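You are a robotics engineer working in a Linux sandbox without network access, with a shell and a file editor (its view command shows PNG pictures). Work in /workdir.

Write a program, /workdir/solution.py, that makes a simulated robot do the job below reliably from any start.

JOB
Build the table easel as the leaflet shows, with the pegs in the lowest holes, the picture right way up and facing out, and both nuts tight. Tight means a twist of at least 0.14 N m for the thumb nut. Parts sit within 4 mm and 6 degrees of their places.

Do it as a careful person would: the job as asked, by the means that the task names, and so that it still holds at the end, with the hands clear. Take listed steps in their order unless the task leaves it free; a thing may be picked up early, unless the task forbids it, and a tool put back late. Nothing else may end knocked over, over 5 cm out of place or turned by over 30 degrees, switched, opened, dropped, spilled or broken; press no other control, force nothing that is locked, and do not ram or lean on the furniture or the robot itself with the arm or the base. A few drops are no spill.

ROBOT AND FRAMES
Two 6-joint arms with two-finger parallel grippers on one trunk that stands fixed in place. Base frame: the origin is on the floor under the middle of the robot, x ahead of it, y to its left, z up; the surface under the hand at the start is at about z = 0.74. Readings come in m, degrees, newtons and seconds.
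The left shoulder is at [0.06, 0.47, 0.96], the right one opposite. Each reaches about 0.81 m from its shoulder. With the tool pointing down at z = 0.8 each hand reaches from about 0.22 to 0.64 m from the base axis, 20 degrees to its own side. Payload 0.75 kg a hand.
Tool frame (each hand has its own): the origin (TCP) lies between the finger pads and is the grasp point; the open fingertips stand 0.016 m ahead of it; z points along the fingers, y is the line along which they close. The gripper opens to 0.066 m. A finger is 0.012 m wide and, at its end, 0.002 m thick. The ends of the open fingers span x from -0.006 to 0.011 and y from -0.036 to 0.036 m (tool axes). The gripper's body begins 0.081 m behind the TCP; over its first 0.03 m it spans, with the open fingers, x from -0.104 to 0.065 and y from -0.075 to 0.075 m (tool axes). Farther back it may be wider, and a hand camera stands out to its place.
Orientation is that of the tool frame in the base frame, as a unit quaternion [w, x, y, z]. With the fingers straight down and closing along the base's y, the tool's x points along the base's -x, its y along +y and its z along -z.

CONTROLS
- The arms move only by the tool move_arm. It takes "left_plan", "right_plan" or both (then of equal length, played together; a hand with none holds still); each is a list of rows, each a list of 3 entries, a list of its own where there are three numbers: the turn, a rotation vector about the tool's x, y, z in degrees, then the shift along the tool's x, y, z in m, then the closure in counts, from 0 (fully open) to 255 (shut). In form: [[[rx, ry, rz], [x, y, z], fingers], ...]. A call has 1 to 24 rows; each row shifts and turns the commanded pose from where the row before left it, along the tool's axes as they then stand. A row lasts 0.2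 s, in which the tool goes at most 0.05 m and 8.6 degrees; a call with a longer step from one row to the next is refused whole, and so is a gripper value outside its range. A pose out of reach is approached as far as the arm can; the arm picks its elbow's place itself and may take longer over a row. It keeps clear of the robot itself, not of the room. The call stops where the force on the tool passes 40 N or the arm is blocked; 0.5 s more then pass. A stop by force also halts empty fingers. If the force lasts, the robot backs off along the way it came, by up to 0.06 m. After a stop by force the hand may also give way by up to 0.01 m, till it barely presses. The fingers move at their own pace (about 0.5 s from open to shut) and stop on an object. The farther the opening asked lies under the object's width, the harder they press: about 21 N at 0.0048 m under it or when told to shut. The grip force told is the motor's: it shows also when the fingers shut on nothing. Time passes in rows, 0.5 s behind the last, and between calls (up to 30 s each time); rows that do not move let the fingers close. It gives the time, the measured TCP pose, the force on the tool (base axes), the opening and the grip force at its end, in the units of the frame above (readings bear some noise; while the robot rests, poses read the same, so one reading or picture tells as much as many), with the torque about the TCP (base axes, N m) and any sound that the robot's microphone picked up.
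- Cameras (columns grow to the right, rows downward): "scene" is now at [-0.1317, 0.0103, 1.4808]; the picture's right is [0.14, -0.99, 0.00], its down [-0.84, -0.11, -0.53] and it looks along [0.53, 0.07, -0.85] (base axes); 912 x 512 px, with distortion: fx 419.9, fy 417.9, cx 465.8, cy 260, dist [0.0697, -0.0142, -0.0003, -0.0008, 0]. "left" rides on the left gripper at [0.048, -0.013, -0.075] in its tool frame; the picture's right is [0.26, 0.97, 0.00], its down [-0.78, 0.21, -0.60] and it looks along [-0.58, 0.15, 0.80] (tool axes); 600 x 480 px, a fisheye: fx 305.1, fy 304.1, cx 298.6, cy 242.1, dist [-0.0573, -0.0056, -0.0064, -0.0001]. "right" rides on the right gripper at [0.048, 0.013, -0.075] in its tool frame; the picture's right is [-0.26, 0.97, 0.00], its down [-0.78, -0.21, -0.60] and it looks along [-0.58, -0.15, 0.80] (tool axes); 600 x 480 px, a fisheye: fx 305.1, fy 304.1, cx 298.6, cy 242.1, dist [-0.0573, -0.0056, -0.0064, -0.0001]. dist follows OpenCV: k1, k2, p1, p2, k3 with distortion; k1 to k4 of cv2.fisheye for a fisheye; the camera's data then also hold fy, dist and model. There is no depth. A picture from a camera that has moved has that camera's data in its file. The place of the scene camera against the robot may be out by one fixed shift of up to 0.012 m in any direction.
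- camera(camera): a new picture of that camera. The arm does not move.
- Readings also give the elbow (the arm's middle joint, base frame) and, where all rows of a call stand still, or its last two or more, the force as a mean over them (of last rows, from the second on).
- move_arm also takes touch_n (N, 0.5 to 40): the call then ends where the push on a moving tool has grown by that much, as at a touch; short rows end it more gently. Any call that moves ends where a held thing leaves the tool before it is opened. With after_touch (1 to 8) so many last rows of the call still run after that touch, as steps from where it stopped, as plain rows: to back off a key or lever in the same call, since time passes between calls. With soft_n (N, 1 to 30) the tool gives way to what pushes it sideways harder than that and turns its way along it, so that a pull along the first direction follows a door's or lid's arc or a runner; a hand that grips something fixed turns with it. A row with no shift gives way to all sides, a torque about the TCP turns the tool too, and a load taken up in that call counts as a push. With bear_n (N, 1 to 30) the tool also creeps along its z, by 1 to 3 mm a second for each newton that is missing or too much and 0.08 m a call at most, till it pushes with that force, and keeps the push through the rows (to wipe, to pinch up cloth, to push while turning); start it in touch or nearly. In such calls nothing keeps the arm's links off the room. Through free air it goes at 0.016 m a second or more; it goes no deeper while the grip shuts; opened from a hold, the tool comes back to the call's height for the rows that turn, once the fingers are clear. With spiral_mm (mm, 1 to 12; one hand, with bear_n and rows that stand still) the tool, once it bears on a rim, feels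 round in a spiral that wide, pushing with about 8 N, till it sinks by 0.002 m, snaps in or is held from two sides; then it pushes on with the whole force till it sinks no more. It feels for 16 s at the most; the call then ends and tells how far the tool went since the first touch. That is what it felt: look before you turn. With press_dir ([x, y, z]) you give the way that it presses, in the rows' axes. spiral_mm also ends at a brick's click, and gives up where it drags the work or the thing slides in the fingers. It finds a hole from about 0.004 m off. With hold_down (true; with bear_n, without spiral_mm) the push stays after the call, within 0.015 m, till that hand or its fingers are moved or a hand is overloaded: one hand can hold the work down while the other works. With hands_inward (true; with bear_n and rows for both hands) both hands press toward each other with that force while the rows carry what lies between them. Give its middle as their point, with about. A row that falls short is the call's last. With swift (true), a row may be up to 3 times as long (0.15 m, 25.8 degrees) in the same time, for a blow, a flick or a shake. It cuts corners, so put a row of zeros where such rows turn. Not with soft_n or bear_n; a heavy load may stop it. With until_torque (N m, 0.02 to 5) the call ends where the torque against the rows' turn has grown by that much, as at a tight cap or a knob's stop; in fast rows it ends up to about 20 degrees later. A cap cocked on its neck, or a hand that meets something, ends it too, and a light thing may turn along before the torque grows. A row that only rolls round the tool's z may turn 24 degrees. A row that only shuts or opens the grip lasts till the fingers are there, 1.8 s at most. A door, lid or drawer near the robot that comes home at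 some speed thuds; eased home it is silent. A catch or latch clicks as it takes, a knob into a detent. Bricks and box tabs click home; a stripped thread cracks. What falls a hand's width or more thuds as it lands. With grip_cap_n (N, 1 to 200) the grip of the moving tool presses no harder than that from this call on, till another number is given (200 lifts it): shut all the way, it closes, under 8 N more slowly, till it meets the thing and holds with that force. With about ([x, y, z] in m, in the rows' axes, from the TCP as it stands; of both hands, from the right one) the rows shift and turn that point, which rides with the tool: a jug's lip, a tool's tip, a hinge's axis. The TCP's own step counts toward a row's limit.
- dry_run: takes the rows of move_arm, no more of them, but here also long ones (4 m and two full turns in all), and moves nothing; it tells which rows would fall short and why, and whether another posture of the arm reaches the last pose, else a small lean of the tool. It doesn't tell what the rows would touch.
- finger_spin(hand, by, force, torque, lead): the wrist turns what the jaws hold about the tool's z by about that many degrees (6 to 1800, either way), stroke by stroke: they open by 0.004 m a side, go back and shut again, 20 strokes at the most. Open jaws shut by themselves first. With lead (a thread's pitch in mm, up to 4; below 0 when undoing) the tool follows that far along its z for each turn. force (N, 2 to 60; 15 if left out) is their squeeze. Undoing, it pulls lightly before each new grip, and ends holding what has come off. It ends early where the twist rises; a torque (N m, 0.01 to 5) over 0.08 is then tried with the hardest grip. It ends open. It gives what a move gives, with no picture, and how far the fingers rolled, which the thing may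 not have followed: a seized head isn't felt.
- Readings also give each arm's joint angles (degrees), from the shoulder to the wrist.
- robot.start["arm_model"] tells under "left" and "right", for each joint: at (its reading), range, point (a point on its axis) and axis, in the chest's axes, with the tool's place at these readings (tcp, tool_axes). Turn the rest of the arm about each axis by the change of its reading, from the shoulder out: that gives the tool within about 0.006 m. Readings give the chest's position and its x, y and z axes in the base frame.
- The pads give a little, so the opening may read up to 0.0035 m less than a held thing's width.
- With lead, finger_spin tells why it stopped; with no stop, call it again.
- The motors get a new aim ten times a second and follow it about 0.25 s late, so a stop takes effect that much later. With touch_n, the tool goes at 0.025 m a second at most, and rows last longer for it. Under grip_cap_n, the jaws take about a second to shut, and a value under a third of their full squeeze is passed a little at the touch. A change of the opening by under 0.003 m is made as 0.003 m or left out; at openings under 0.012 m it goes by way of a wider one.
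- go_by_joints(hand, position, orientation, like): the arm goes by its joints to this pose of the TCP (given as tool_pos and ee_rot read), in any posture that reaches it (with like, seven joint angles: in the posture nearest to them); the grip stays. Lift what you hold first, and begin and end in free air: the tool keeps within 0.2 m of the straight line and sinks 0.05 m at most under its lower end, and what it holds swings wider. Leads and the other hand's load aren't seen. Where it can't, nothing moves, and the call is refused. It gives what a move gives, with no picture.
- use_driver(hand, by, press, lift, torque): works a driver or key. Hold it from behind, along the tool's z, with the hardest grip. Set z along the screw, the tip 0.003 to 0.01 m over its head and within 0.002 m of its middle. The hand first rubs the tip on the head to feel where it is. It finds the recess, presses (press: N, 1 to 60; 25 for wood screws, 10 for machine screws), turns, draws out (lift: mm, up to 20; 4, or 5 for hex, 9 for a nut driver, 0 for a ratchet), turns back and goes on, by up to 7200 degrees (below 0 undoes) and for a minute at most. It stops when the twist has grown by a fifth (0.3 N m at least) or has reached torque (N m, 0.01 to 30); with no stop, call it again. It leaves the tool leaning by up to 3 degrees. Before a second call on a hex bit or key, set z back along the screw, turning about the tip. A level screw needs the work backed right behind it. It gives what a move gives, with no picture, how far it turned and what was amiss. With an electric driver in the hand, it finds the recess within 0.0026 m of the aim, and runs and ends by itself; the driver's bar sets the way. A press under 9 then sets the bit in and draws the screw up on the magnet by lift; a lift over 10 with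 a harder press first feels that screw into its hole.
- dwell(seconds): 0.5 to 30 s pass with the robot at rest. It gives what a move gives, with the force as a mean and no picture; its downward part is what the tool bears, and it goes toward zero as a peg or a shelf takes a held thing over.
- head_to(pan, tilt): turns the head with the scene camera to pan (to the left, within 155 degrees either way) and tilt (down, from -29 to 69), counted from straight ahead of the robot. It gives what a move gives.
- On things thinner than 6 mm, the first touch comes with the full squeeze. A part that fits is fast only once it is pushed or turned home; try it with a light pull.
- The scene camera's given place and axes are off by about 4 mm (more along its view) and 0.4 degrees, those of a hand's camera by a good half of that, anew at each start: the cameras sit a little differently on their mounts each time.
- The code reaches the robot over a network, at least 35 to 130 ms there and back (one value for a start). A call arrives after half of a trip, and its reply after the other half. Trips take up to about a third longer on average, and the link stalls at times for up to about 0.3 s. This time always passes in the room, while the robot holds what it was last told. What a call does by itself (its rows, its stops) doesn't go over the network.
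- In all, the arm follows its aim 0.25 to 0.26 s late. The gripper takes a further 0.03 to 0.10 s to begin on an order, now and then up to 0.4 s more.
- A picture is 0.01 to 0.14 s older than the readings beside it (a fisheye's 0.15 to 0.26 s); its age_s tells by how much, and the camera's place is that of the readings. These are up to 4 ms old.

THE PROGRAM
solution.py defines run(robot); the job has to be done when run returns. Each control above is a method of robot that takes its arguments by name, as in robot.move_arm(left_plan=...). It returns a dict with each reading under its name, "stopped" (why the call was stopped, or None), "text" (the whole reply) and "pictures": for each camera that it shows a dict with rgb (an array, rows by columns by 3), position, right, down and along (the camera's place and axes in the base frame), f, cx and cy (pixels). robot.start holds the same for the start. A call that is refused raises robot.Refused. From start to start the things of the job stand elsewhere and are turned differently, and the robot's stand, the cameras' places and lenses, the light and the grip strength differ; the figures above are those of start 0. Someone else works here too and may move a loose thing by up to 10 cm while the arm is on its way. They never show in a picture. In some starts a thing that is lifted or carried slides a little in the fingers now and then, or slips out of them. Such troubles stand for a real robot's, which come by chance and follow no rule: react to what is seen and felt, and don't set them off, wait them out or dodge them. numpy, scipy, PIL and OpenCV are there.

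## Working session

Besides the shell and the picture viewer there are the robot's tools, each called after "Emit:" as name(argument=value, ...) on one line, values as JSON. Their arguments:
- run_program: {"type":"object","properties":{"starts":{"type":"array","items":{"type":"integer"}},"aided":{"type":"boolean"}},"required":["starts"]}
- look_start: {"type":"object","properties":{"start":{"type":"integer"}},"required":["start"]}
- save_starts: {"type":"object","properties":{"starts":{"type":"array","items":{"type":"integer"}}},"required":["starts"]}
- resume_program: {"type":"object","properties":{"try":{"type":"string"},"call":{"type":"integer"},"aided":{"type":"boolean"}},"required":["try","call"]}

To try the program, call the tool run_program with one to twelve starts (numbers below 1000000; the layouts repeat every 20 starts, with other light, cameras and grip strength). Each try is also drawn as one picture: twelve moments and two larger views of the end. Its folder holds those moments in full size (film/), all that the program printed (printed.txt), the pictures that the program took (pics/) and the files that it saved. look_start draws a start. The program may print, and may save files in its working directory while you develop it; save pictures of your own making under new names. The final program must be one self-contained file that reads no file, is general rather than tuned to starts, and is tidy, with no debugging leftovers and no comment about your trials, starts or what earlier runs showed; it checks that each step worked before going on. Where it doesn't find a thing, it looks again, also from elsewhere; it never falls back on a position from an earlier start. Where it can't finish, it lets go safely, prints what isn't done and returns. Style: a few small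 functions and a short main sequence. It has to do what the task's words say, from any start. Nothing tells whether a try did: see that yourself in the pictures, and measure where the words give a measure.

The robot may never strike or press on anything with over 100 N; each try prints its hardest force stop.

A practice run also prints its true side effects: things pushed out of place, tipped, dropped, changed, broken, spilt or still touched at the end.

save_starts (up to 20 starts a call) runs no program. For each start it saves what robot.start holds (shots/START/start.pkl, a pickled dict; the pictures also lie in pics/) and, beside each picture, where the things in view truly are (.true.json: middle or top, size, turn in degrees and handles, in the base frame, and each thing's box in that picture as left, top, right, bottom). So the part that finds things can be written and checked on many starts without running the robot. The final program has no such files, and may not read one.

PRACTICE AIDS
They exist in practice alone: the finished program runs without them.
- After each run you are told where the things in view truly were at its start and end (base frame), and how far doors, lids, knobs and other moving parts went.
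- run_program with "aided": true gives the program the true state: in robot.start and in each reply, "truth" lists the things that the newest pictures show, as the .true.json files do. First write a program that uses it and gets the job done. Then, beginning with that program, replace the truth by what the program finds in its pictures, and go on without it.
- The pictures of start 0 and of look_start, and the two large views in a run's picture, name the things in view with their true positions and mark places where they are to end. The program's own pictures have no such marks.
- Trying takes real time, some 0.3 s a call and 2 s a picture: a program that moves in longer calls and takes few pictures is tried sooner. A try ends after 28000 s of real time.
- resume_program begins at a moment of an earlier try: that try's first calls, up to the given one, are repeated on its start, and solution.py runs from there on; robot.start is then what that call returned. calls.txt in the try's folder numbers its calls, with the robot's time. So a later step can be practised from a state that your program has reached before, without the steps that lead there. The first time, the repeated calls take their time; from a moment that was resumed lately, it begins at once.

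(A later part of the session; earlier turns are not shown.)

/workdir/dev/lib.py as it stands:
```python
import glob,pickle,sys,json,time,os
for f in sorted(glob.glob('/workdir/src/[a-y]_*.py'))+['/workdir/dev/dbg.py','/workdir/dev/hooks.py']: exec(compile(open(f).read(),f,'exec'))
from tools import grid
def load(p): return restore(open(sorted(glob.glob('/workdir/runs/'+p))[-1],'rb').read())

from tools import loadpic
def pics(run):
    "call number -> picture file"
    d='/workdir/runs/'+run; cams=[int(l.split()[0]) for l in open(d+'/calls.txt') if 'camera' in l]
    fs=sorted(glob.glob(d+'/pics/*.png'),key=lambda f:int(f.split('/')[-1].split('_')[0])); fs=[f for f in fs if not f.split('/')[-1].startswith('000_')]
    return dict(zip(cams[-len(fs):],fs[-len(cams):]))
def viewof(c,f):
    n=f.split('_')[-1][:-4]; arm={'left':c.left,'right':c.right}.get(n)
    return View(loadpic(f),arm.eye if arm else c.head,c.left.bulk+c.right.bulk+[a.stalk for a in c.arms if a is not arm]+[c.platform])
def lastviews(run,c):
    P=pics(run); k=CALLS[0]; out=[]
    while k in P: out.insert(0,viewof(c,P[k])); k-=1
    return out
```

```bash
cd /workdir; cat src/f_find.py src/g_plan.py
```

```text
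# ---------------------------------------------------------------- finding things

FLAT = np.zeros(3)
RESTS = {LEDGE: (FLAT, Y * 169, -Y * 90), CLAMP: (Y * 7, Y * 180, -Y * 90), RAIL: (FLAT, Y * 90), CANVAS: (FLAT, Y * 90),
         POT: (FLAT, Y * 87), PEG: (Y * 78.4, X * 180), NUT: (FLAT, X * 180, Y * 90), UPRIGHT: (Y * 90, np.full(3, 69.28))}


def relief(cell):
    """A map of the heights on which a thing may lie, in squares of 2 mm round the board's middle."""
    heights = np.full((1000, 1000), -9, np.float32)
    pieces = [at(inv(cell.board.T) @ body.T, piece) for body in cell.scene for piece in body.shape.pieces]
    for piece in sorted(pieces, key=lambda piece: piece[:, 2].max()):
        if piece[:, 2].max() < 60 and piece[:, 2].min() < 15:
            cv2.fillConvexPoly(heights, cv2.convexHull(np.int32(piece[:, 1::-1] / 2 + 500.5)), piece[:, 2].max())
    return heights


def resting(heights, points, yaw, spots):
    """The poses in which these points, turned by yaw, lie on the relief with their origin lowest over each spot."""
    u, v = np.int32((at(turn(Z * yaw), points)[:, :2] + spots[:, None]) / 2 + 500.5).clip(0, 999).transpose(2, 0, 1)
    needs, slopes, each = np.float32(heights[u, v] - points[:, 2]), np.zeros((len(spots), 2), np.float32), np.arange(len(spots))
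    for step in 0.16 / 2 ** np.arange(5):
        options = slopes[:, None] + np.float32(list(product((0, step, -step), repeat=2)))
        levels = (needs[:, None] - options @ np.float32(points[:, :2].T)).max(2)
        best = each, (levels + 8 * norm(options, axis=2)).argmin(1)
        slopes = options[best]
    poses = np.tile(np.eye(4), (len(spots), 1, 1))
    poses[:, :3, :3] = turn(Z * yaw)[:3, :3] @ Rotation.from_rotvec(np.arctan(slopes) @ [-Y, X]).as_matrix()
    poses[:, :3, 3] = np.c_[spots, levels[best]]
    return poses


def guesses(cell, shape, views, centre, reach):
    """Resting poses round the centre (in the board's frame), the likeliest first."""
    board, heights, found, length = cell.board.T, relief(cell), [], np.ptp(shape.corners, axis=0).max()
    steps = np.arange(-reach, reach + 1, 5 if length < 100 else 6)
    spots = rng.normal(list(product(steps, steps)), length / 100) + centre[:2]
    spots = spots[[all((solid @ (x, y, 30, 1)).max() > 0 for solid in SURROUNDINGS.solids) for x, y in spots]]
    maps = [(view.ridges[2] + view.ridges[3.5] * 0.4 * (length > 100)) * view.novelty(cell.scene) for view in views]
    for spin, lift in product(RESTS[shape], (0, 15) if shape is CANVAS else [0]):
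        rest, round_ = turn(spin) @ pose(-shape.middle), shape in (POT, NUT, PEG) and not spin[1]
        points = at(rest, shape.probes)
        lowest = points[rng.permutation(np.flatnonzero(points[:, 2] < 0))[:130]]
        for yaw in [0] if round_ else np.arange(0, 360, min(20, 650 / length)):
            poses, score = resting(heights.clip(lift - 9), lowest, yaw, spots) @ rest, 0
            for view, ridges in zip(views, maps):
                k = np.flatnonzero(shape.outline(at(inv(board @ pose((*centre[:2], 0), Z * yaw) @ rest), view.T[:3, 3])))
                k = k[np.linspace(0, len(k) - 1, 40).astype(int)]
                pixels, ahead = (view.project(np.c_[p, np.ones(40)] @ (board @ poses)[:, :3].transpose(0, 2, 1))
                                 for p in (shape.points[k], shape.points[k] + shape.along[k]))
                score += view.edge_strength(pixels, (ahead - pixels)[..., ::-1] * (1, -1), ridges).mean(1)
            found += [(score[k], poses[k]) for k in np.argsort(-score)[:40 if round_ else 3]]
    return [T for _, T in sorted(found, key=lambda f: -f[0])]


def meadow(cell, views, T):
    """How much greener than its top the bottom of a canvas's front looks at this pose; a little if it does not show."""
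    others, tints = [(body.shape, body.T) for body in cell.scene], []
    for heights in ((18, 26, 34), (93, 101, 109)):
        points = at(T, box([-7.7], range(-75, 76, 10), heights))
        colours = [view.picture["rgb"][int(v), int(u)] for view in views if unit(points[24] - view.T[:3, 3]) @ T[:3, 0] > 0.3
                   for u, v in view.project(points[view.shows(points, others)])]
        if len(colours) < 20:
            return 0.4
        tints.append(np.log(np.median(colours, 0) + 1) @ (-1, 2, -1))
    return tints[0] - tints[1]


def orient_canvas(cell, views):
    """Tells the canvas's front and bottom by the meadow in its picture."""
    canvas = cell.canvas
    flips = [canvas.T @ flip for flip in (pose(), turn(Z * 180), pose(Z * 127, X * 180), pose(Z * 127, Y * 180))]
    log('meadow',[round(meadow(cell,views,T),2) for T in flips])
    T = max(flips, key=lambda T: meadow(cell, views, T) + 0.01 * (T[1, 1] + T[2, 2]))
    canvas.lay(cell.board, inv(cell.board.T) @ T, SNUG)


def dark(views, point):
    """Whether the point looks dark in one of the pictures."""
    pixels = [view.project(point).clip(0, view.size - 1).astype(int) for view in views]
    return any(view.image[v, u].mean() < 0.7 * view.image.mean() for view, (u, v) in zip(views, pixels))


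def candidates(cell, shape, views, centre, reach):
    """The best dozen of guesses that differ from each other and from the known things."""
    chosen, middles = [], np.array([at(inv(cell.board.T) @ body.T, body.shape.middle) for body in cell.scene[1:]])
    marks, weights = ([FLAT, Z * SHOULDER], (1.5, 1.5, 0)) if shape is UPRIGHT else (shape.corners, 1)
    for T in guesses(cell, shape, views, centre, reach):
        alike = any(norm((at(inv(old) @ T, marks) - marks) * weights, axis=1).max() < 12 for old in chosen)
        taken = norm(middles - at(T, shape.middle), axis=1).min() < 18
        if not alike and not taken and (not shape.black or dark(views, at(cell.board.T @ T, Z * 9))):
            chosen.append(T)
        if len(chosen) == 12:
            break
    return chosen


def locate(cell, part, views, centre, reach):
    """Tries to make out a part round the centre, as it would rest or else tilted, and puts it in the scene.
    An upright's long edges match however it is turned or shifted, so all its ways are compared."""
    shape, board = part.shape, Obstacles([(BOARD, cell.board.T)])
    tilt = 14 if shape in (POT, NUT, PEG) else 7 if shape is CANVAS else 3

    def match(T, sigma, doubt=0, along=0):
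        part.lay(cell.board, T, sigma)
        part.loosen((0, 0, along, 0, 0, along / 3))
        share, count = fit(views, [part], cell.scene + [part])[part]
        score = share * count / (count + 25) - doubt + 0.1 * min(0, board.gap([(shape, part.T)]) + 2)
        return score, inv(cell.board.T) @ part.T, np.minimum(sigma, (1.5,) * 3 + (3, 3, 1))

    matches = [match(T, *how) for T in candidates(cell, shape, views, centre, reach)
               for how in (((4, 4, 0.5, 0.5, 0.5, 3), 0), ((4, 4, 4, tilt, tilt, 3), 0.06))]
    score, T, sigma = max(matches, key=lambda m: m[0], default=(0, None, None))
    if shape is UPRIGHT and matches:
        flips = pose(), pose(Z * SHOULDER, X * 180)
        ways = [T @ flip @ pose(Z * shift, Z * roll) for flip, shift, roll in product(flips, (-25, 0, 25), (0, 90))]
        score, T, sigma = max((match(way, (1, 1, 1, 0.5, 0.5, 0.5), along=10) for way in ways), key=lambda m: m[0])
    if score > {PEG: 0.58, UPRIGHT: 0.7}.get(shape, 0.66):
        part.lay(cell.board, T, sigma)
        fit(views, [part], cell.scene + [part])
        cell.scene.append(part)
        if part is cell.canvas:
            orient_canvas(cell, views)
    log('locate',names(cell)[part],round(score,2),six(inv(cell.board.T)@part.T))
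    return part in cell.scene


def seek(cell, part, centre, reach):
    """Looks for a part round the centre from ever new sides."""
    if part in cell.scene:
        cell.scene.remove(part)
    point, views, last = at(cell.board.T, (*centre[:2], 0)), [], inv(cell.board.T) @ part.T
    arm = min((a for a in cell.arms if not a.held), key=lambda a: norm(a.mount[:3, 3] - point))
    spots = point + rng.uniform(-reach, reach, (300, 3)) * (1, 1, 0) + Z * 8
    worth, others = np.exp(-(norm(spots - point, axis=1) / reach) ** 2), [(b.shape, b.T) for b in cell.scene]
    cell.park(cell.other(arm))
    arm.grip(OPEN)
    for _ in range(6):
        choice = cell.viewpoints(arm, rng.choice(spots, p=worth / worth.sum()), (190, 330), cell.obstacles(arm), 29, 25)
        ranked = sorted(choice, key=lambda c: -worth @ c[1].shows(spots, others) * (c[1].T[2, 3] > 900)
                        * min([norm(c[1].T[:3, 3] - view.T[:3, 3]) for view in views] + [120]))
        arm.visit([q for q, _ in ranked])
        cell.look([arm])
        views += cell.views
        worth = worth * np.where(views[-1].shows(spots, others), 0.5, 1)
        if len(views) > 1 and locate(cell, part, views[-3:], centre, reach):
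            return
    part.put(cell.board, last, 0)
    raise Trouble("it is not to be found")


def calibrate(cell, arm):
    """Looks at the board from six unlike postures, which shows the arm's true geometry."""
    been, views, doubts = [], [], [(link, np.r_[FLAT, axis * 0.12]) for link, (_, axis) in zip(arm.links[1:], LINKS)]
    for y, distances in zip((130, 200, 60, 300, 20, 260), [(330, 380)] * 2 + [(220, 320)] * 4):
        choice = cell.viewpoints(arm, at(cell.board.T, Y * y * arm.side), distances, cell.obstacles(arm), 29, 25)
        ranked = sorted(choice, key=lambda c: -min([norm(c[0] - old) for old in been] + [60]) * (c[1].T[2, 2] < -0.4)
                        * sum(map(len, c[1].edges(cell.scene, cell.scene).values())) ** 0.5)
        arm.visit([q for q, _ in ranked])
        been.append(arm.q)
        cell.look([arm], (arm.jaws[:2], []), (cell.scene, doubts))
        views += cell.views
    return views


def survey(cell):
    """Calibrates the arms and finds the parts that have no fixed place on the board."""
    fit([cell.view()], cell.scene, cell.scene)
    for arm in cell.arms:
        arm.anchor()
        cell.park(arm)
    loose = {cell.left: [(cell.pot, 150)] + [(nut, 130) for nut in cell.nuts], cell.right: [(cell.ledge, 70), (cell.rail, 70)]}
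    for arm, parts in loose.items():
        views = calibrate(cell, arm)
        for part, reach in parts:
            centre = part.nominal[:3, 3]
            views.sort(key=lambda view: -unit(at(inv(view.T) @ cell.board.T, centre))[2])
            if not locate(cell, part, views[:4], centre, reach):
                with suppress(Trouble):
                    seek(cell, part, centre, reach)
        cell.park(arm)
    orient_canvas(cell, views)
    cell.homes = {part: inv(cell.board.T) @ part.T for part in cell.scene}


# ---------------------------------------------------------------- planning

Grasp = namedtuple("Grasp", "T width cost tips tip", defaults=[(0,), 0])
LIFT, HOPELESS = Z * 40, 1000


def pinches(points, closing, toward, leans, width, reach, sides=(1, -1), cost=0, tips=(0,)):
    """Grasps as tool poses in a part's frame. The fingertips pass the point by reach; the middle is best."""
    return [Grasp(aimed(point, at(turn(closing * lean), toward), closing * side) @ pose(Z * reach - PAD), width,
                  cost + abs(point[1]) / 30, tips) for point, lean, side in product(points, leans, sides)]


TILTS, SLANTS = np.r_[-75:76:15, -52, 52, -67, 67], (-30, 0, 30)
GRASPS = {
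    BASE: pinches([at(BEAM, -Z * 12)], BEAM[:3, 0], -BEAM[:3, 2], range(-45, 46, 15), 40, 4),
    UPRIGHT: [g for closing, toward, side in ((Y, X, -1), (X, Y, 1))
              for g in pinches([Z * 100, Z * 135], closing, toward, range(-45, 46, 15), 16, 5, [side])],
    PEG: pinches([Z * 11], Y, -Z, np.arange(0, 91, 7.5), 16, 4) + pinches([-Z * 16], Y, Z, (0, 20, 40), 5.9, 4, cost=5),
    POT: pinches([Z * 34], Y, -Z, range(0, 61, 15), 45.5, 5) + pinches([Z * 30], Y, -Z, range(75, 121, 15), 45.5, 5, cost=2),
    NUT: pinches([Z * 11], Y, -Z, range(0, 91, 6), 27.5, 4) + pinches([Z * 8], Y, Z, range(0, 61, 20), 27.5, 3, cost=5),
    LEDGE: pinches(box([-10.3], range(-90, 91, 15), [9]), X, -Z, TILTS, 53, 3)
    + pinches(box([-10.3], (-45, 0, 45), [10]), unit(X - Z * 0.12), -Z - X * 0.12, [0], 53, 3, cost=3)
    + pinches(box([-10.3], (-25, 25), [7]), X, Z, SLANTS, 53, 3, cost=8)
    + pinches(box([5], (-25, 25), [8]), Z, -X, SLANTS, 16, 4, cost=8),
    CLAMP: pinches(box([-8.5], range(-75, 76, 15), [7]), X, -Z, TILTS, 49, 3)
    + pinches(box([-8.5], (-25, 25), [6]), X, Z, SLANTS, 49, 3, cost=8)
    + pinches(box([5], (-25, 25), [6.75]), Z, -X, SLANTS, 13.5, 4, cost=8),
    RAIL: pinches(box([0], range(-70, 71, 14), [7]), X, -Z, TILTS, 22, 3) + pinches([Z * 6], Z, X, TILTS, 12, 4),
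    CANVAS: pinches(box([0], (-80, -25, 0, 25, 80), [112]), X, -Z, TILTS, 15, 4)
    + [g for points, toward in ((box([0], [-76], (22, 63, 105)), Y), (box([0], [76], (22, 63, 105)), -Y),
                                (box([0], range(-70, 71, 35), [13]), Z), (box([0], range(-70, 71, 35), [114]), -Z))
       for g in pinches(points, X, toward, (-25, 0, 25), 15, 4, cost=8, tips=(0, 15, -15, 30, -30, 38, -38, 46, -46))],
}
ROUND = [turn(Z * angle) for angle in range(0, 360, 15)]
ALIKE = {PEG: ROUND, POT: ROUND, NUT: ROUND, UPRIGHT: ROUND[::12], RAIL: ROUND[::12],
         LEDGE: ROUND[:1], CLAMP: ROUND[:1], CANVAS: ROUND[:1], BASE: ROUND[:1]}


def best_turn(arm, obstacles, shape, grasp, T, way, least=1.5):
    """The cost of a grasp at a part that is at T and moves by way, and the cheapest of the part's symmetries.
    The open jaws need the least room; under 1.5 mm it costs dearly."""
    options, best = [], (np.inf, None)
    for S in ALIKE[shape]:
        tool = T @ S @ grasp.T
        first, half = (tool @ about_clasp(X * grasp.tip * share) for share in (1, 0.5))
        if arm.solve(first) is not None:
            postures = [arm.solve(P) for P in (first, first @ pose(-Z * 35), pose(way / 2) @ half, pose(way) @ tool)]
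            if all(q is not None for q in postures):
                options.append((40 / (min(map(slack, postures)) + 1), S, postures))
    for cost, S, postures in sorted(options, key=lambda option: option[0]):
        worst = 0
        for q in postures:
            if cost + worst < best[0]:
                body = arm.body(q, grasp.width + 9 + abs(grasp.tip) / 5)
                bulk, jaws = obstacles.gap(body[:3]), obstacles.gap(body[3:])
                cramp = 10 / jaws if jaws > 1.5 else 70 - 20 * jaws + 20 * rng.random()
                worst = max(worst, 50 / bulk + cramp if bulk > 3 and jaws > least else np.inf)
        if cost + worst < best[0]:
            best = cost + worst, S
    return best


def way_out(obstacles, part):
    """The straight move that frees a part: lengthwise if it sticks in or on something, else up."""
    axis = part.T[:3, 2]

    def gap(length):
        return obstacles.gap([(part.shape, pose(axis * length) @ part.T)])

    if part.shape is CANVAS and axis[2] < 0.9:
        return 2.5 * LIFT
    if gap(0) > -2 or (axis[2] < 0.9 and part.shape is not PEG):
        return LIFT
    return axis * next((length for length in range(32, 240, 8) if gap(length) > 5 or part.shape is PEG), 32)


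def meeting(obstacles, shape, giving, taking):
    """The cost of passing a part from one (arm, grasp) to another, and the pose in the air where that is done."""
    (giver, first), (taker, second) = giving, taking
    best, brink = (np.inf, None), giver.cell.brink
    hands = Obstacles(giver.grasper(first.T, first.width + 12) + giver.grasper(first.T @ pose(-Z * 20), first.width + 12))
    gap = min(hands.gap(taker.grasper(second.T @ pose(-Z * back), second.width + 16)) for back in (0, 20))
    for _ in range(40 if gap > 7 else 0):
        wanted = [rng.normal((0.4, -0.8 * arm.side, -0.3), 0.35) for arm in (giver, taker)]
        spot, axes = rng.uniform((max(240, brink), -130, 880), (470, 130, 1130)), [first.T[:3, 2], rng.normal(second.T[:3, 2], 0.2)]
        T = aimed(spot, np.subtract(*wanted), np.add(*wanted)) @ inv(aimed(first.T[:3, 3], np.subtract(*axes), np.add(*axes)))
        postures = [(arm, arm.solve(T @ grasp.T @ pose(-Z * back))) for arm, grasp in ((giver, first), (taker, second)) for back in (0, 40)]
        if all(q is not None for _, q in postures):
            x, _, z = at(T, shape.middle)
            cost = 60 / (min(slack(q) for _, q in postures) + 1) + 20 / gap + max(0, brink - x) / 10 + (z - 900) / 100
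            if cost < best[0] and all(obstacles.gap(arm.body(q, OPEN) + [(shape, T)]) > 25 for arm, q in postures):
                best = cost, T
    return best


def handovers(picks, places, shape, copies):
    """Chains of (arm, grasp) from a pick to a place, cheapest first: from hand to hand, or else there and back."""
    def priced(chains, count):
        options = [(sum(grasp.cost + 8 for _, grasp in legs) - 8 + rng.random(), legs) for legs in chains]
        return sorted(options, key=lambda option: option[0])[:count]

    def turned(grasp):
        return [grasp._replace(T=S @ grasp.T) for S in ALIKE[shape]]

    def best(options, arm):
        return sorted((grasp for (user, _), grasp in options.items() if user is arm), key=lambda grasp: grasp.cost)

    once, twice, spares = [], [], [turned(grasp._replace(cost=grasp.cost + 5)) for grasp in GRASPS[shape]]
    for arm in dict.fromkeys(arm for arm, _ in picks):
        other, firsts, lasts = arm.cell.other(arm), best(picks, arm), best(places, arm)
        once += [[(arm, first), (other, last)] for first, place in product(firsts, best(places, other)) for last in turned(place)]
        twice += [[(arm, drawn(firsts[:8])), (other, drawn(drawn(spares))), (arm, drawn(turned(drawn(lasts[:8]))))]
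                  for _ in range(800 * bool(lasts))]
    return sorted(priced(once * copies, 3000) + priced(twice, 800), key=lambda option: option[0])


def plan(cell, part, goal, way):
    """How to get a part to its goal: the cost, a chain of (arm, grasp), and the poses where the part is passed on.
    A hopeless plan only picks the part up."""
    shape, obstacles, picks, places = part.shape, cell.obstacles(None, part), {}, {}
    holder, out = cell.holder, way_out(obstacles, part)
    if holder:
        picks[holder, None] = grasp = Grasp(inv(holder.load), holder.width, 0)
        cost, S = best_turn(holder, obstacles, shape, grasp, goal, way)
        if S is not None:
            return cost, [(holder, grasp)], []
    for arm, (k, grasp) in product(cell.arms, enumerate(GRASPS[shape])):
        for tip in [] if holder else grasp.tips:
            cost, S = best_turn(arm, obstacles, shape, grasp._replace(tip=tip), part.T, out, -3.5)
            cost += grasp.cost + abs(tip) / 3
            if cost < (picks[arm, k].cost if (arm, k) in picks else np.inf):
                picks[arm, k] = grasp._replace(T=S @ grasp.T, cost=cost, tip=tip)
        cost, S = best_turn(arm, obstacles, shape, grasp, goal, way)
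        if S is not None:
            places[arm, k] = grasp._replace(cost=cost + grasp.cost)
    plans = [(grasp.cost + places[key].cost, [(key[0], grasp)], []) for key, grasp in picks.items() if key in places]
    for tried, (cost, legs) in enumerate(handovers(picks, places, shape, 4 if holder else 1)):
        if plans and (tried > 300 or cost > min(option[0] for option in plans)):
            break
        spots = []
        for giving, taking in zip(legs, legs[1:]):
            extra, T = meeting(obstacles, shape, giving, taking) if cost < np.inf else (0, None)
            cost, spots = cost + extra, spots + [T]
        if cost < np.inf:
            plans.append((cost, legs, spots))
    if not holder:
        plans += [(HOPELESS + grasp.cost + 5 * rng.random(), [(arm, grasp)], []) for (arm, _), grasp in picks.items()]
    if not plans:
        raise Trouble("no grasp serves")
    return min(plans, key=lambda option: option[0])
```

```bash
cd /workdir; cat src/h_hand.py src/k_main.py
```

```text
# ---------------------------------------------------------------- handling

EMPTY = 1.5
SHIFTED, SLID, SLIPPED = (1.5, 1.5, 1.5, 2, 2, 2), (1.2, 0.1, 1.2, 0.3, 2.5, 0.3), (0.5, 0.1, 0.5, 0.3, 1.2, 0.3)
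NUDGED, ROCKED = (1, 1, 0, 0, 0, 0.5), (0, 0, 0.05, 0.15, 0.2, 0.2)


def sight(cell, arms, part, sigma, *others):
    """Looks at a part that may have moved by about sigma, on the table or in the fingers. Gives the shares, its own last."""
    held = cell.holder and cell.holder.held is part
    shares = cell.look(arms, *others, ([part], [(cell.holder.clasp if held else part, sigma)]))
    if shares[-1] < (0.55 if not part.shape.black else 0.4 if held else 0.2):
        raise Trouble("it is not where it was")
    return shares


def inspect(cell, part):
    """Looks at a held part from the side, too. If it does not match, it may have swung far round between the pads."""
    held, sigma = part.nominal, np.multiply(SLID, 2)

    def match(angle):
        part.nominal, known = turn(Y * angle) @ held, (Frame.error.copy(), Frame.cov.copy())
        share = refit(cell.views, [part], cell.scene, [(part.parent, sigma)])
        Frame.error, Frame.cov = known
        log('  swung',angle,round(share,2))
        return share - abs(angle) / 600

    behold(cell, [[part]], at(part.T, part.shape.middle), 100)
    if cell.look(cell.arms, ([part], [(part.parent, sigma)]))[0] < (0.4 if part.shape.black else 0.65):
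        part.nominal = turn(Y * max(range(-90, 91, 30), key=match)) @ held
        sight(cell, cell.arms, part, sigma)


def way_back(arm, T, width):
    """The shift in the tool's frame, straight back or aslant, that best gets the hand clear from this pose."""
    obstacles = arm.cell.obstacles(arm)

    def room(shift):
        postures = [arm.solve(T @ pose(shift * share)) for share in (0.3, 0.6, 1)]
        if any(q is None for q in postures):
            return -np.inf
        *near, far = (obstacles.gap(arm.body(q, width)) for q in postures)
        return 3 * min(*near, 4) + min(far, 16) + min(slack(postures[-1]), 4) - abs(shift[0]) / 30

    return max((at(turn(Y * angle), -Z * length) for length in (35, 48) for angle in range(-45, 46, 15)), key=room)


def approach(cell, arm, part, grasp):
    """Brings the open jaws round a part, with two looks on the way."""
    giver, obstacles, planned = cell.holder, cell.obstacles(arm, part), part.T
    opening = max(np.minimum(OPEN, grasp.width + np.arange(4, 22, 2)),
                  key=lambda w: min(obstacles.gap(arm.grasper(part.T @ grasp.T, w)), (w - grasp.width) / 2))
    arm.grip(opening)
    back = way_back(arm, part.T @ grasp.T, opening)
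    arm.travel(arm.posture(part.T @ grasp.T @ pose(back)))
    for share, sigma in ((0.45, SLID if giver else SHIFTED), (0, SLIPPED if giver else 0.4)):
        sight(cell, [arm, giver] if giver else [arm], part, sigma)
        if not giver and any(norm((stray.T - part.T)[:3, 3]) < 250 for stray in cell.strays):
            raise Trouble("a thing beside it has been moved")
        if norm(spin_of(inv(planned) @ part.T)) > 12 or obstacles.gap(arm.grasper(part.T @ grasp.T, opening)[:2]) < 1:
            raise Trouble("it does not lie as it seemed")
        arm.settle(part.T @ grasp.T @ pose(back * share), PAD, 1 + 2 * share)
    if norm(at(inv(part.T @ grasp.T) @ arm.hand.T, PAD) - PAD) > 4:
        raise Trouble("the fingers do not get at it")
    arm.rest()


def pick(cell, arm, part, grasp, force):
    """Grips a part, from where it lies or from the other hand, and lifts it."""
    giver, way = cell.holder, way_out(cell.obstacles(arm, part), part)
    approach(cell, arm, part, grasp._replace(T=grasp.T @ about_clasp(X * grasp.tip), width=grasp.width + abs(grasp.tip) / 3))
    arm.grip(0, force)
    if not max(EMPTY, grasp.width - 5.5) < arm.width < grasp.width + 2.5 + abs(grasp.tip) / 2:
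        raise Trouble("the fingers missed it")
    arm.hold(part, grasp.T)
    if giver:
        giver.held = None
        withdraw(giver)
    else:
        cell.taken_from = [part.T] if way is LIFT else []
        arm.slide(pose(way) @ arm.hand.T @ about_clasp(-X * grasp.tip), 5)
    sight(cell, [arm, giver] if giver else [arm], part, SLID)


def withdraw(arm, margin=12):
    arm.grip(min(OPEN, arm.width + margin))
    arm.slide(arm.hand.T @ pose(way_back(arm, arm.hand.T, arm.width)))


def put_down(cell, arm):
    """Lays the held part back where it lay, or else on a free spot of the board, as level as the grip allows."""
    part, shape, load, options = arm.held, arm.held.shape, arm.load, []
    obstacles, places = cell.obstacles(arm, part), [(pose(Z) @ T @ S, 0) for T in cell.taken_from for S in ALIKE[shape]]
    for spin, _ in product(RESTS[shape][:1 if shape is CANVAS else None], range(1500)):
        tilt = rng.normal(size=3) * rng.choice((0, 0, 10, 30)) * (shape is not CANVAS)
        T = pose(rng.uniform((-130, -370, 0), (130, 370, 0)), Z * rng.uniform(0, 360)) @ turn(tilt) @ turn(spin) @ rng.choice(ALIKE[shape])
        places.append((cell.board.T @ pose(Z * (1.5 - at(T, shape.corners)[:, 2].min())) @ T, 1 + norm(tilt) / 5))
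    for T, cost in places:
        postures = [arm.solve(pose(Z * height) @ T @ inv(load)) for height in (0, 20, 40)]
        if all(q is not None for q in postures):
            room = obstacles.gap(arm.body(postures[0], arm.width + 12))
            if room > 2 and (not cost or obstacles.gap([(shape, pose(Z * 25) @ T)]) > 23):
                options.append((cost + 10 / room + 10 / (min(map(slack, postures)) + 1), T))
    if not options:
        raise Trouble("it cannot be put down")
    T = min(options, key=lambda option: option[0])[1]
    arm.travel(arm.posture(pose(LIFT) @ T @ inv(load)))
    sight(cell, [arm], part, SLIPPED)
    arm.settle(pose(Z * 15) @ T @ inv(arm.load), PAD, 1.5)
    arm.slide(T @ inv(arm.load), 4)
    arm.rest()
    part.lay(cell.board, inv(cell.board.T) @ part.T, SHIFTED)
    arm.held = None
    withdraw(arm)


def fetch(cell, part, goal, way, force):
    """Gets the part into a hand that can bring it to its goal, and gives that arm."""
    cost, legs, spots = plan(cell, part, goal, way)
    log('plan',names(cell)[part],round(cost,1),[(a.name,at(g.T,PAD).round(),g.T[:3,2].round(1),g.tip) for a,g in legs])
    arm, grasp = legs[0]
    cell.park(cell.other(arm))
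    if not arm.held:
        pick(cell, arm, part, grasp, force)
    if cost > HOPELESS:
        cell.taken_from = []
        raise Trouble("it has to be laid elsewhere first")
    for (taker, grasp), T in zip(legs[1:], spots):
        arm.travel(arm.posture(T @ inv(arm.load)))
        if part is cell.canvas:
            inspect(cell, part)
        pick(cell, taker, part, grasp, force)
        cell.park(arm)
        arm = taker
    return arm


def draw_near(cell):
    """Slides the base a little toward the left arm, which would otherwise have to stretch for the far upright."""
    base, obstacles = cell.base, cell.obstacles(None)
    toward = (cell.left.mount - base.T)[:3, 3] * (1, 1, 0)
    cost, arm, grasp = min(((best_turn(arm, obstacles, BASE, grasp, base.T, FLAT)[0], arm, grasp)
                            for arm, grasp in product(cell.arms, GRASPS[BASE])), key=lambda option: option[0])
    log('draw',norm(toward),cost,arm.name,grasp.T[:3,2])
    if norm(toward) < 645 or cost == np.inf:
        return
    arm.grip(grasp.width + 18)
    arm.travel(arm.posture(base.T @ grasp.T @ pose(-Z * 35)))
    for back in (15, 0):
        sight(cell, [arm], base, NUDGED)
        arm.settle(base.T @ grasp.T @ pose(-Z * back), PAD, 1.5)
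    arm.grip(0)
    start = at(arm.hand.T, PAD)
    arm.slide(pose(unit(toward) * 42 + Z * 2) @ arm.hand.T, 4)
    arm.rest()
    base.lay(cell.board, inv(cell.board.T) @ pose((at(arm.hand.T, PAD) - start) * (1, 1, 0)) @ base.T, SNUG)
    withdraw(arm, 18)
    sight(cell, [arm], base, np.multiply(NUDGED, 3))
    log('drawn',six(inv(cell.board.T)@base.T))


def knowledge(view, body, point, radius, scene):
    """What a view tells about the position of the body's edges near the point, as an information matrix."""
    k = view.edges([body], scene).get(body, np.zeros(0, int))
    k = k[norm(at(body.T, body.shape.points[k]) - point, axis=1) < radius]
    _, normals, slope, _ = view.predict(body, k)
    rows = np.einsum("ni,nij->nj", normals, slope[..., :3])
    return rows.T @ rows * min(1, 30 / (len(k) + 1))


def watch(cell, arm, groups, point, radius, tools):
    """Brings the other arm's camera to where it best adds to this arm's, clear of the tool poses to come."""
    helper, own = cell.other(arm), View(cell.lenses[arm.name], arm.eye, arm.bulk)
    swept = [p for T in tools if arm.solve(T) is not None for p in arm.body(arm.solve(T), OPEN, arm.cargo)]
    known = [0.3 * np.eye(3) + sum(knowledge(own, b, point, radius, cell.scene) for b in group) / 2 for group in groups]
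    choice = cell.viewpoints(helper, point, (100 + radius / 2, 260 + radius), cell.obstacles(helper, also=swept), 20, 50)
    ranked = sorted(choice, key=lambda c: sum(np.trace(inv(info + sum(knowledge(c[1], b, point, radius, cell.scene) for b in group)))
                                              for info, group in zip(known, groups)))
    helper.grip(OPEN)
    helper.visit([q for q, _ in ranked])


def behold(cell, groups, point, radius):
    """Brings the cameras of the empty hands to where they best show these groups of bodies near the point."""
    for arm in sorted(cell.arms, key=lambda arm: -norm(arm.mount[:3, 3] - point)):
        if not cell.other(arm).held:
            watch(cell, arm, groups, point, radius, [])


# ---------------------------------------------------------------- the job

NAMES = {POT: "the pot", UPRIGHT: "an upright", PEG: "a peg", LEDGE: "the ledge", CANVAS: "the canvas",
         CLAMP: "the clamp bar", RAIL: "the head rail", NUT: "a thumb nut"}


def clear_hands(cell):
    """Takes the empty hands away; a hand that has lost its part is empty, too."""
    for arm in cell.arms:
        if arm.held and arm.width < EMPTY:
            arm.held.put(cell.board, inv(cell.board.T) @ arm.held.T, 0)
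            cell.scene.remove(arm.held)
            arm.held = None
        if not arm.held and cell.obstacles(arm).gap(arm.body(arm.q, arm.width)) < 10:
            with suppress(Trouble):
                withdraw(arm, max(12, 34 - arm.width) * (arm.width > EMPTY))
        arm.anchor()
    for arm in cell.arms:
        if not arm.held:
            with suppress(Trouble):
                cell.park(arm)


def start_afresh(cell):
    """After trouble: clears the hands and finds the easel anew."""
    clear_hands(cell)
    refit([cell.view()], [cell.base] + cell.easel, cell.scene, [(cell.base, (6, 6, 0, 0, 0, 2))])


def found_at(cell, part, parent, T):
    """Whether a close look from two sides shows the part near this pose."""
    part.put(parent, inv(parent.T) @ T, 0)
    cell.scene = [other for other in cell.scene if other is not part] + [part]
    behold(cell, [[part]], at(T, part.shape.middle), 100)
    return cell.look(cell.arms, ([part], [(part, SHIFTED)]))[0] > (0.6 if part.shape.black else 0.68)


def relocate(cell, part, places, spread=0):
    """Finds a part at one of these (parent, pose) places or else somewhere near where it was last."""
    last = inv(cell.board.T) @ part.T
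    if not any(found_at(cell, part, *place) for place in places):
        part.put(cell.board, last, 0)
        seek(cell, part, at(last, part.shape.middle) + rng.normal(size=3) * spread, 140)


def recover(cell, part, attempt):
    """Finds a part anew: in the hand, where it was last, in its seat, where it lay at first or nearby.
    Every other time a held part is put down."""
    start_afresh(cell)
    seat, arm = seats(cell)[part], cell.holder
    if arm:
        inspect(cell, part)
        cell.park(cell.other(arm))
        if attempt % 2:
            return
        put_down(cell, arm)
    places = [(part.parent, part.T)] * (part in cell.scene)
    if norm(offset(cell, part)[:2, 3]) < 12:
        places.append((seat.bearer, seat.pose(6 * (part.shape is NUT))))
    if part in cell.homes and norm((inv(cell.board.T @ cell.homes[part]) @ part.T)[:3, 3]) < 60:
        places.append((cell.board, cell.board.T @ cell.homes[part]))
    relocate(cell, part, places, 15 * min(attempt - 1, 5))
    for other in cell.loose:
        if other is not part and Obstacles([(part.shape, part.T)]).gap([(other.shape, other.T)]) < 25:
            refit(cell.views, [other], cell.scene, [(other, SHIFTED)])


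def review(cell):
    """Looks for the loose parts that seem to have been moved."""
    for part in cell.strays * (not cell.holder):
        log('stray',names(cell)[part],cell.matches.get(part))
        with suppress(Trouble):
            relocate(cell, part, [(cell.board, part.T)])


def install(cell, part):
    """Puts a part in its place, in several attempts if need be."""
    for attempt in range(12):
        try:
            if attempt or part not in cell.scene:
                recover(cell, part, attempt)
            review(cell)
            if not seated(cell, part):
                mount(cell, part)
            snap(cell,names(cell)[part])
            if part.shape is NUT:
                tighten(cell, part)
            return
        except Trouble as trouble:
            print(f"Trouble with {NAMES[part.shape]}: {trouble}.")
            log('TROUBLE',trouble); snap(cell,'trouble')
    raise Trouble(f"{NAMES[part.shape]} could not be {'put on and tightened' if part.shape is NUT else 'put in'}")


@contextmanager
def recovering(cell, what):
    """Tells of trouble in a step that is not vital, and goes on."""
    try:
        yield
    except Trouble as trouble:
        print(f"Trouble with {what}: {trouble}.")
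        log('TROUBLE',trouble); snap(cell,'trouble')
        start_afresh(cell)


def set_up(cell):
    """Finds the parts and brings the base within easy reach."""
    survey(cell)
    snap(cell,'survey')
    with recovering(cell, "the base"):
        draw_near(cell)


def true_up(cell):
    """Pushes back what has crept till it measures right."""
    for tolerance in (2.4, 2.7, 3, 3.4, 3.8):
        pushes = None
        with recovering(cell, "measuring"):
            pushes = misplaced(cell, tolerance)
        if pushes == []:
            return
        for push in pushes or []:
            with recovering(cell, NAMES[push[0].shape]):
                shove(cell, *push)


def finish(cell):
    """Puts down what is still held, takes the hands away and tells what is not in its place."""
    for _ in range(3):
        clear_hands(cell)
        if not cell.holder:
            break
        with suppress(Trouble):
            put_down(cell, cell.holder)
    for part in seats(cell):
        T = offset(cell, part)
        if part not in cell.easel or abs(T[:3, 3]).max() > 4 or T[2, 2] < np.cos((12 if part.shape is PEG else 6) * RAD):
            print(f"Not done: {NAMES[part.shape]} is not in its place.")
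    if meadow(cell, cell.views, cell.canvas.T) < 0.3:
        print("Not done: the picture does not show the right way up.")


def run(robot):
    Frame.error, Frame.cov = np.zeros(0), np.zeros((0, 0))
    cell = Cell(robot)
    try:
        set_up(cell)
        for part in seats(cell):
            install(cell, part)
            if part.shape is NUT:
                true_up(cell)
    except Trouble as trouble:
        print(f"Not done: {trouble}.")
    finish(cell)
```

```bash
cd /workdir; for s in 41 42 43 50 52; do echo "=== $s"; ls runs/040_start$s | head -40 | tr '\n' ' '; echo; tail -25 runs/040_start$s/log.txt | cut -c1-220; done; cat dev/s22.py; cat dev/lk.py; cat dev/z48.py
```

```text
=== 41
calls.txt film film.png log.txt look_0013.jpg look_0017.jpg look_0021.jpg look_0025.jpg look_0031.jpg look_0035.jpg look_0042.jpg look_0047.jpg look_0052.jpg look_0057.jpg look_0061.jpg look_0067.jpg look_0075.jpg look_0079.jpg look_0087.jpg look_0102.jpg look_0106.jpg look_0112.jpg look_0118.jpg look_0125.jpg look_0137.jpg look_0143.jpg look_0151.jpg look_0155.jpg look_0160.jpg look_0168.jpg look_0171.jpg look_0180.jpg look_0196.jpg look_0200.jpg look_0207.jpg look_0211.jpg look_0219.jpg look_0230.jpg look_0236.jpg look_0241.jpg 
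[904 1662s] look ['l', 'r'] clamp 0.87
[904 1662s] TROUBLE no grasp serves
[926 1717s] look ['l', 'r'] clamp 0.92
[926 1717s] TROUBLE no grasp serves
[948 1769s] look ['l', 'r'] clamp 0.88
[948 1769s] TROUBLE no grasp serves
[970 1825s] look ['l', 'r'] clamp 0.88
[970 1825s] TROUBLE no grasp serves
[993 1884s] look ['l', 'r'] clamp 0.91
[993 1884s] TROUBLE no grasp serves
[1015 1936s] look ['l', 'r'] clamp 0.92
[1015 1936s] TROUBLE no grasp serves
[1015 1936s] GAVE UP the clamp bar could not be put in
[1023 1959s]   end pot [ 0.35 -0.04  0.23  0.33 -0.42 -1.31]
[1023 1959s]   end up0 [ 0.05 -0.35 -0.08 -0.03  0.13 -0.42]
[1023 1959s]   end up1 [-0.05  0.16  0.06  0.04  0.44  0.74]
[1023 1959s]   end peg0 [-0.62 -0.64  1.   -1.39 -3.72 -0.09]
[1023 1959s]   end peg1 [-0.59 -0.8   1.39 -2.11 -3.01  0.55]
[1023 1959s]   end ledge [ 0.74  0.39  0.22  0.09 -4.27 -0.04]
[1023 1959s]   end canvas [-0.31 -0.01 -0.33  0.37  1.89 -0.64]
[1023 1959s]   end clamp [ 140.1  -210.21 -215.09   -1.74   11.28    9.23]
[1023 1959s]   end rail [  17.14 -263.48 -254.01    0.07   -8.87    0.19]
[1023 1959s]   end nut0 [ -85.82  427.5  -288.49   -0.73   -8.41    0.41]
[1023 1959s]   end nut1 [-155.22  245.16 -300.66   -0.92   -8.22   -0.63]
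[1024 1959s] done Tue Dec 29 01:26:45 2026
=== 42
calls.txt film film.png log.txt look_0013.jpg look_0019.jpg look_0024.jpg look_0029.jpg look_0033.jpg look_0039.jpg look_0046.jpg look_0051.jpg look_0056.jpg look_0061.jpg look_0066.jpg look_0070.jpg look_0077.jpg look_0081.jpg look_0092.jpg look_0102.jpg look_0107.jpg look_0115.jpg look_0119.jpg look_0124.jpg look_0132.jpg look_0135.jpg look_0143.jpg look_0160.jpg look_0165.jpg look_0171.jpg look_0175.jpg look_0186.jpg look_0197.jpg look_0202.jpg look_0215.jpg look_0229.jpg look_0234.jpg look_0239.jpg look_0243.jpg look_0247.jpg 
[684 1261s] look ['l', 'r'] ledge 0.83
[684 1261s] TROUBLE no grasp serves
[705 1308s] look ['l', 'r'] ledge 0.87
[705 1308s] TROUBLE no grasp serves
[724 1350s] look ['l', 'r'] ledge 0.90
[724 1350s] TROUBLE no grasp serves
[744 1398s] look ['l', 'r'] ledge 0.90
[744 1398s] TROUBLE no grasp serves
[765 1449s] look ['l', 'r'] ledge 0.90
[765 1449s] TROUBLE no grasp serves
[787 1503s] look ['l', 'r'] ledge 0.95
[787 1503s] TROUBLE no grasp serves
[787 1503s] GAVE UP the ledge could not be put in
[795 1528s]   end pot [-0.62 -0.91  0.41 -1.38 -0.59 -0.53]
[795 1528s]   end up0 [-0.31  0.23 -0.14  0.08  0.71  0.08]
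[795 1528s]   end up1 [-0.13  0.4   0.13  0.11  0.59 -0.14]
[795 1528s]   end peg0 [-0.53 -0.36  0.67 -0.34 -3.09 -0.66]
[795 1528s]   end peg1 [-0.82  0.43  0.84  2.03 -1.71  1.21]
[795 1528s]   end ledge [ -89.25 -262.49  -84.54   -0.06  -39.81   -0.56]
[795 1528s]   end canvas [  87.85 -261.11  -93.68   -0.14   -9.04    0.83]
[795 1528s]   end clamp [ -47.88 -265.79 -229.59    0.01   -8.7    -0.76]
[795 1528s]   end rail [  12.72 -261.61 -253.77   -0.09   -9.2     0.57]
[795 1528s]   end nut0 [-131.19  426.2  -297.56   -0.61   -8.69    0.63]
[795 1528s]   end nut1 [ -79.98  217.69 -289.38   -0.46   -8.46    1.64]
[796 1528s] done Tue Dec 29 01:18:30 2026
=== 43
calls.txt film film.png log.txt look_0012.jpg look_0017.jpg look_0022.jpg look_0027.jpg look_0034.jpg look_0041.jpg look_0048.jpg look_0052.jpg look_0057.jpg look_0062.jpg look_0066.jpg look_0071.jpg look_0078.jpg look_0083.jpg look_0087.jpg look_0091.jpg look_0096.jpg look_0101.jpg look_0109.jpg look_0113.jpg look_0122.jpg look_0130.jpg look_0134.jpg look_0141.jpg look_0152.jpg look_0158.jpg look_0163.jpg look_0167.jpg look_0172.jpg look_0181.jpg look_0185.jpg look_0193.jpg look_0211.jpg look_0217.jpg look_0225.jpg look_0233.jpg 
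[810 1712s] look ['l'] 
[815 1721s] look ['l'] 
[815 1721s] locate peg0 0.44 [-81.39 142.69  28.56 -18.74  67.57 -10.8 ]
[820 1734s] look ['l'] 
[820 1734s] locate peg0 0.41 [-32.2  143.52   4.47   8.86  86.37 -10.26]
[824 1745s] look ['l'] 
[824 1745s] locate peg0 0.42 [ -54.36  147.78    7.68  110.63    3.42 -138.1 ]
[829 1758s] look ['l'] 
[829 1758s] locate peg0 0.45 [-153.1   122.79    0.59  -32.72   43.07   32.9 ]
[833 1771s] look ['l'] 
[833 1771s] locate peg0 0.47 [-154.63  248.99    7.61   29.03   74.53  -35.59]
[833 1771s] TROUBLE it is not to be found
[833 1771s] GAVE UP a peg could not be put in
[838 1785s]   end pot [-0.77  0.51  0.52  1.35 -0.23  0.87]
[838 1785s]   end up0 [-0.09 -0.05  0.02 -0.51  0.73 -0.11]
[838 1785s]   end up1 [-0.21  0.57 -0.01  0.03  0.72  0.36]
[838 1785s]   end peg0 [ 15.63 191.06  45.72  16.59   6.44  -5.19]
[838 1785s]   end peg1 [-51.77 256.16 -23.68   0.57 -13.44   0.15]
[838 1785s]   end ledge [-150.46 -291.86 -113.75   13.21   -0.18 -175.89]
[838 1785s]   end canvas [ 117.42 -293.78  -91.3     0.18   -9.04    0.27]
[838 1785s]   end clamp [ -19.45 -292.78 -227.01    0.29   -8.75    0.15]
[838 1785s]   end rail [  43.22 -292.6  -250.59    0.29   -9.45    0.23]
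[838 1785s]   end nut0 [-144.43  342.07 -295.85    0.11   -8.77    0.97]
[838 1785s]   end nut1 [ -96.72  319.15 -295.99  -34.05   24.75   54.58]
[839 1785s] done Tue Dec 29 01:22:15 2026
=== 50
calls.txt film film.png log.txt look_0013.jpg look_0017.jpg look_0022.jpg look_0026.jpg look_0030.jpg look_0034.jpg look_0041.jpg look_0046.jpg look_0050.jpg look_0054.jpg look_0059.jpg look_0065.jpg look_0072.jpg look_0076.jpg look_0084.jpg look_0095.jpg look_0101.jpg look_0107.jpg look_0111.jpg look_0116.jpg look_0124.jpg look_0128.jpg look_0137.jpg look_0153.jpg look_0157.jpg look_0162.jpg look_0165.jpg look_0172.jpg look_0183.jpg look_0189.jpg look_0198.jpg look_0202.jpg look_0206.jpg look_0210.jpg look_0215.jpg look_0224.jpg 
[1089 2988s] look ['r'] 
[1094 2997s] look ['r'] 
[1094 2997s] locate clamp 0.47 [ 140.88 -248.37   47.    105.04  -36.71  105.04]
[1098 3024s] look ['r'] 
[1098 3024s] locate clamp 0.51 [265.19 -75.46  -6.57  -4.36   7.98  57.24]
[1102 3054s] look ['r'] 
[1102 3054s] locate clamp 0.36 [ 265.92 -201.98    6.09 -123.99 -124.66    3.37]
[1107 3087s] look ['r'] 
[1107 3087s] locate clamp 0.42 [ 266.32 -201.89    5.92 -123.45 -123.92    1.82]
[1112 3120s] look ['r'] 
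[1112 3120s] locate clamp 0.41 [ 245.34 -150.11   -0.19    4.83   -3.29   90.22]
[1112 3120s] TROUBLE it is not to be found
[1112 3120s] GAVE UP the clamp bar could not be put in
[1117 3152s]   end pot [-0.87  2.17 -0.29  1.79  0.29 -3.63]
[1117 3152s]   end up0 [ 0.23 -0.02 -0.1   0.01  0.06  0.37]
[1117 3152s]   end up1 [-0.01 -0.22 -0.42 -0.25  0.07 -0.58]
[1117 3152s]   end peg0 [-0.47 -0.19  1.57 -0.07 -2.53 -1.52]
[1117 3152s]   end peg1 [-0.37 -0.45  1.13 -0.1  -2.24  1.44]
[1117 3152s]   end ledge [ 0.64 -0.5   0.28  0.21 -3.97 -0.12]
[1117 3152s]   end canvas [-1.01 -0.35 -0.06  0.08  3.01 -0.06]
[1117 3152s]   end clamp [  35.47 -228.54    3.01   12.55  -25.08    1.21]
[1117 3152s]   end rail [  10.35 -216.24 -255.22  -12.49    7.64  168.67]
[1117 3152s]   end nut0 [-166.96  389.37 -301.25    0.47   -8.39   -2.03]
[1117 3152s]   end nut1 [-112.9   333.45 -290.73   -0.45   -8.15   -0.85]
[1118 3152s] done Tue Dec 29 01:57:17 2026
=== 52
calls.txt film film.png log.txt look_0012.jpg look_0017.jpg look_0021.jpg look_0025.jpg look_0031.jpg look_0035.jpg look_0043.jpg look_0047.jpg look_0051.jpg look_0056.jpg look_0062.jpg look_0068.jpg look_0076.jpg look_0080.jpg look_0087.jpg look_0104.jpg look_0108.jpg look_0113.jpg look_0117.jpg look_0124.jpg look_0136.jpg look_0141.jpg look_0147.jpg look_0151.jpg look_0156.jpg look_0165.jpg look_0169.jpg look_0176.jpg look_0193.jpg look_0197.jpg look_0215.jpg look_0236.jpg look_0257.jpg look_0278.jpg look_0299.jpg look_0320.jpg 
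[299 612s] look ['l', 'r'] up0 0.94
[299 612s] TROUBLE no grasp serves
[320 653s] look ['l', 'r'] up0 0.96
[320 653s] TROUBLE no grasp serves
[341 694s] look ['l', 'r'] up0 0.97
[341 694s] TROUBLE no grasp serves
[362 735s] look ['l', 'r'] up0 0.94
[362 735s] TROUBLE no grasp serves
[383 775s] look ['l', 'r'] up0 0.95
[383 775s] TROUBLE no grasp serves
[404 816s] look ['l', 'r'] up0 0.96
[404 816s] TROUBLE no grasp serves
[404 816s] GAVE UP an upright could not be put in
[412 835s]   end pot [ 0.36  0.45  0.56  0.96  0.68 -0.28]
[412 835s]   end up0 [  52.03  189.16    1.15  134.88   -2.54 -117.05]
[412 835s]   end up1 [ 81.86 155.17  17.25  -0.11 -97.96  -0.16]
[412 835s]   end peg0 [  -9.21 -158.1    17.2   131.57    2.54  120.66]
[412 835s]   end peg1 [ 23.02 128.86 -15.26   0.28  85.81  -0.32]
[412 835s]   end ledge [  38.81 -387.55  150.62   -7.17   88.82    4.88]
[412 835s]   end canvas [ 126.66 -426.33 -171.48   -5.9    89.45    6.46]
[412 835s]   end clamp [  56.06 -433.95 -106.85   -6.14   89.81    6.42]
[412 835s]   end rail [  49.94 -391.52 -192.19 -117.72  -14.61 -121.51]
[412 835s]   end nut0 [   0.92 -188.93 -117.91 -125.75   -0.16  125.28]
[412 835s]   end nut1 [ -20.21   46.46 -151.27    0.82   90.21    0.74]
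[413 835s] done Tue Dec 29 01:01:04 2026
import resource,os
def arm_drop(c,target,row):
    send0,travel0=Arm.send,Arm.travel; st={'in':False,'n':0}
    def travel(a,goal):
        if a.held is target: st['in']=st['n']==0; st['n']-=1
        try: travel0(a,goal)
        finally: st['in']=False
    def send(a,rows,**o):
        if st['in']:
            st['in']=False; send0(a,rows[:row],**o); log('===== drop',names(c)[target],six(inv(c.board.T)@target.T),row,'of',len(rows))
            a.grip(min(OPEN,a.width+10)); a.grip(0); c.robot.dwell(seconds=1); r=c.robot.camera(camera='scene')
            log('truth',' | '.join('%s %s %s'%(t['name'].split()[-1],at(inv(c.board.T),np.array(t['centre'])*1000).round(),t.get('tilt')) for t in r.get('truth',[])))
            raise Trouble('it slipped')
        send0(a,rows,**o)
    Arm.send,Arm.travel=send,travel
def steps(c):
    global tighten,true_up
    aided='truth' in c.robot.start
    if not STATE: set_up(c)
    if aided:
        r=np.random.default_rng(int(abs(c.lenses['scene']['f'])*1000)%99991)
        for p in seats(c):
            row=int(r.integers(4,13))
            if r.random()<{POT:.4,PEG:.4,CANVAS:.45}.get(p.shape,.65) and not (STATE and seated(c,p)): arm_drop(c,p,row)
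        tighten=true_up=lambda *a:0
    try:
        for part in list(seats(c)):
            log('=====',names(c)[part],time.ctime(),'cpu %.0f'%time.process_time(),'rss %.0f'%(resource.getrusage(0).ru_maxrss/1e3))
            if not (STATE and part.shape is not NUT and seated(c,part)): install(c,part)
            if part.shape is NUT: true_up(c)
    except Trouble as trouble: print('Not done:',trouble); log('GAVE UP',trouble)
    finish(c)
    for p in seats(c): log('  end',names(c)[p],six(offset(c,p)))
    c.robot.camera(camera='scene')
    log('done',time.ctime())
import cv2,sys,numpy as np
from tools import grid
run=sys.argv[1]; s=float(sys.argv[2])
ims=[]
for k in map(int,sys.argv[3:]):
    im=cv2.imread('/workdir/runs/%s/look_%04d.jpg'%(run,k))
    for j in range(im.shape[1]//900):
        i=cv2.resize(im[:,j*900:j*900+900],None,fx=s,fy=s,interpolation=cv2.INTER_AREA); cv2.putText(i,str(k),(4,20),0,.7,(0,255,0),2); ims.append(i)
cv2.imwrite('/workdir/v/a.png',grid(ims,max(1,int(1850/ims[0].shape[1]))))
from lib import *
import lib
from tools import view as pin
ims=[]
for f in sorted(glob.glob('bench/*_up*.pkl')):
    run,name,out,centre,truth=pickle.load(open(f,'rb')); views=[]
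    for pic,fixed,state in out[:2]:
        c=restore(state); part={v:b for b,v in names(c).items()}[name]
        v=viewof(c,pic); v.fixed=loads(fixed); views.append(v)
    lib.log=lambda *a:0
    ok=locate(c,part,views,centre,140)
    v=max(views,key=lambda v:len(v.edges([part],c.scene).get(part,[])))
    im=overlay(v,[part],c.scene,2); px=v.project(at(part.T,part.shape.corners)); px=(v.size-px)*2
    a=np.clip(px.min(0)-30,0,None).astype(int); b=(px.max(0)+30).astype(int); im=im[a[1]:b[1],a[0]:b[0]]; s=460/max(im.shape[:2])
    im=cv2.resize(im,None,fx=s,fy=s,interpolation=cv2.INTER_AREA); cv2.putText(im,f[6:-4],(4,20),0,.6,(0,255,0),2); ims.append(im)
    print(f,ok,end=' ')
    seat=seats(c)[part]; goal=seat.pose(0)
    try:
        cost,legs,spots=plan(c,part,goal,goal[:3,2]*(seat.entry+15)); print(round(cost,1),[(a.name,at(g.T,PAD).round(),round(g.cost)) for a,g in legs],flush=True)
    except Trouble as e: print(e)
cv2.imwrite('/workdir/v/a.png',grid(ims,4))
```

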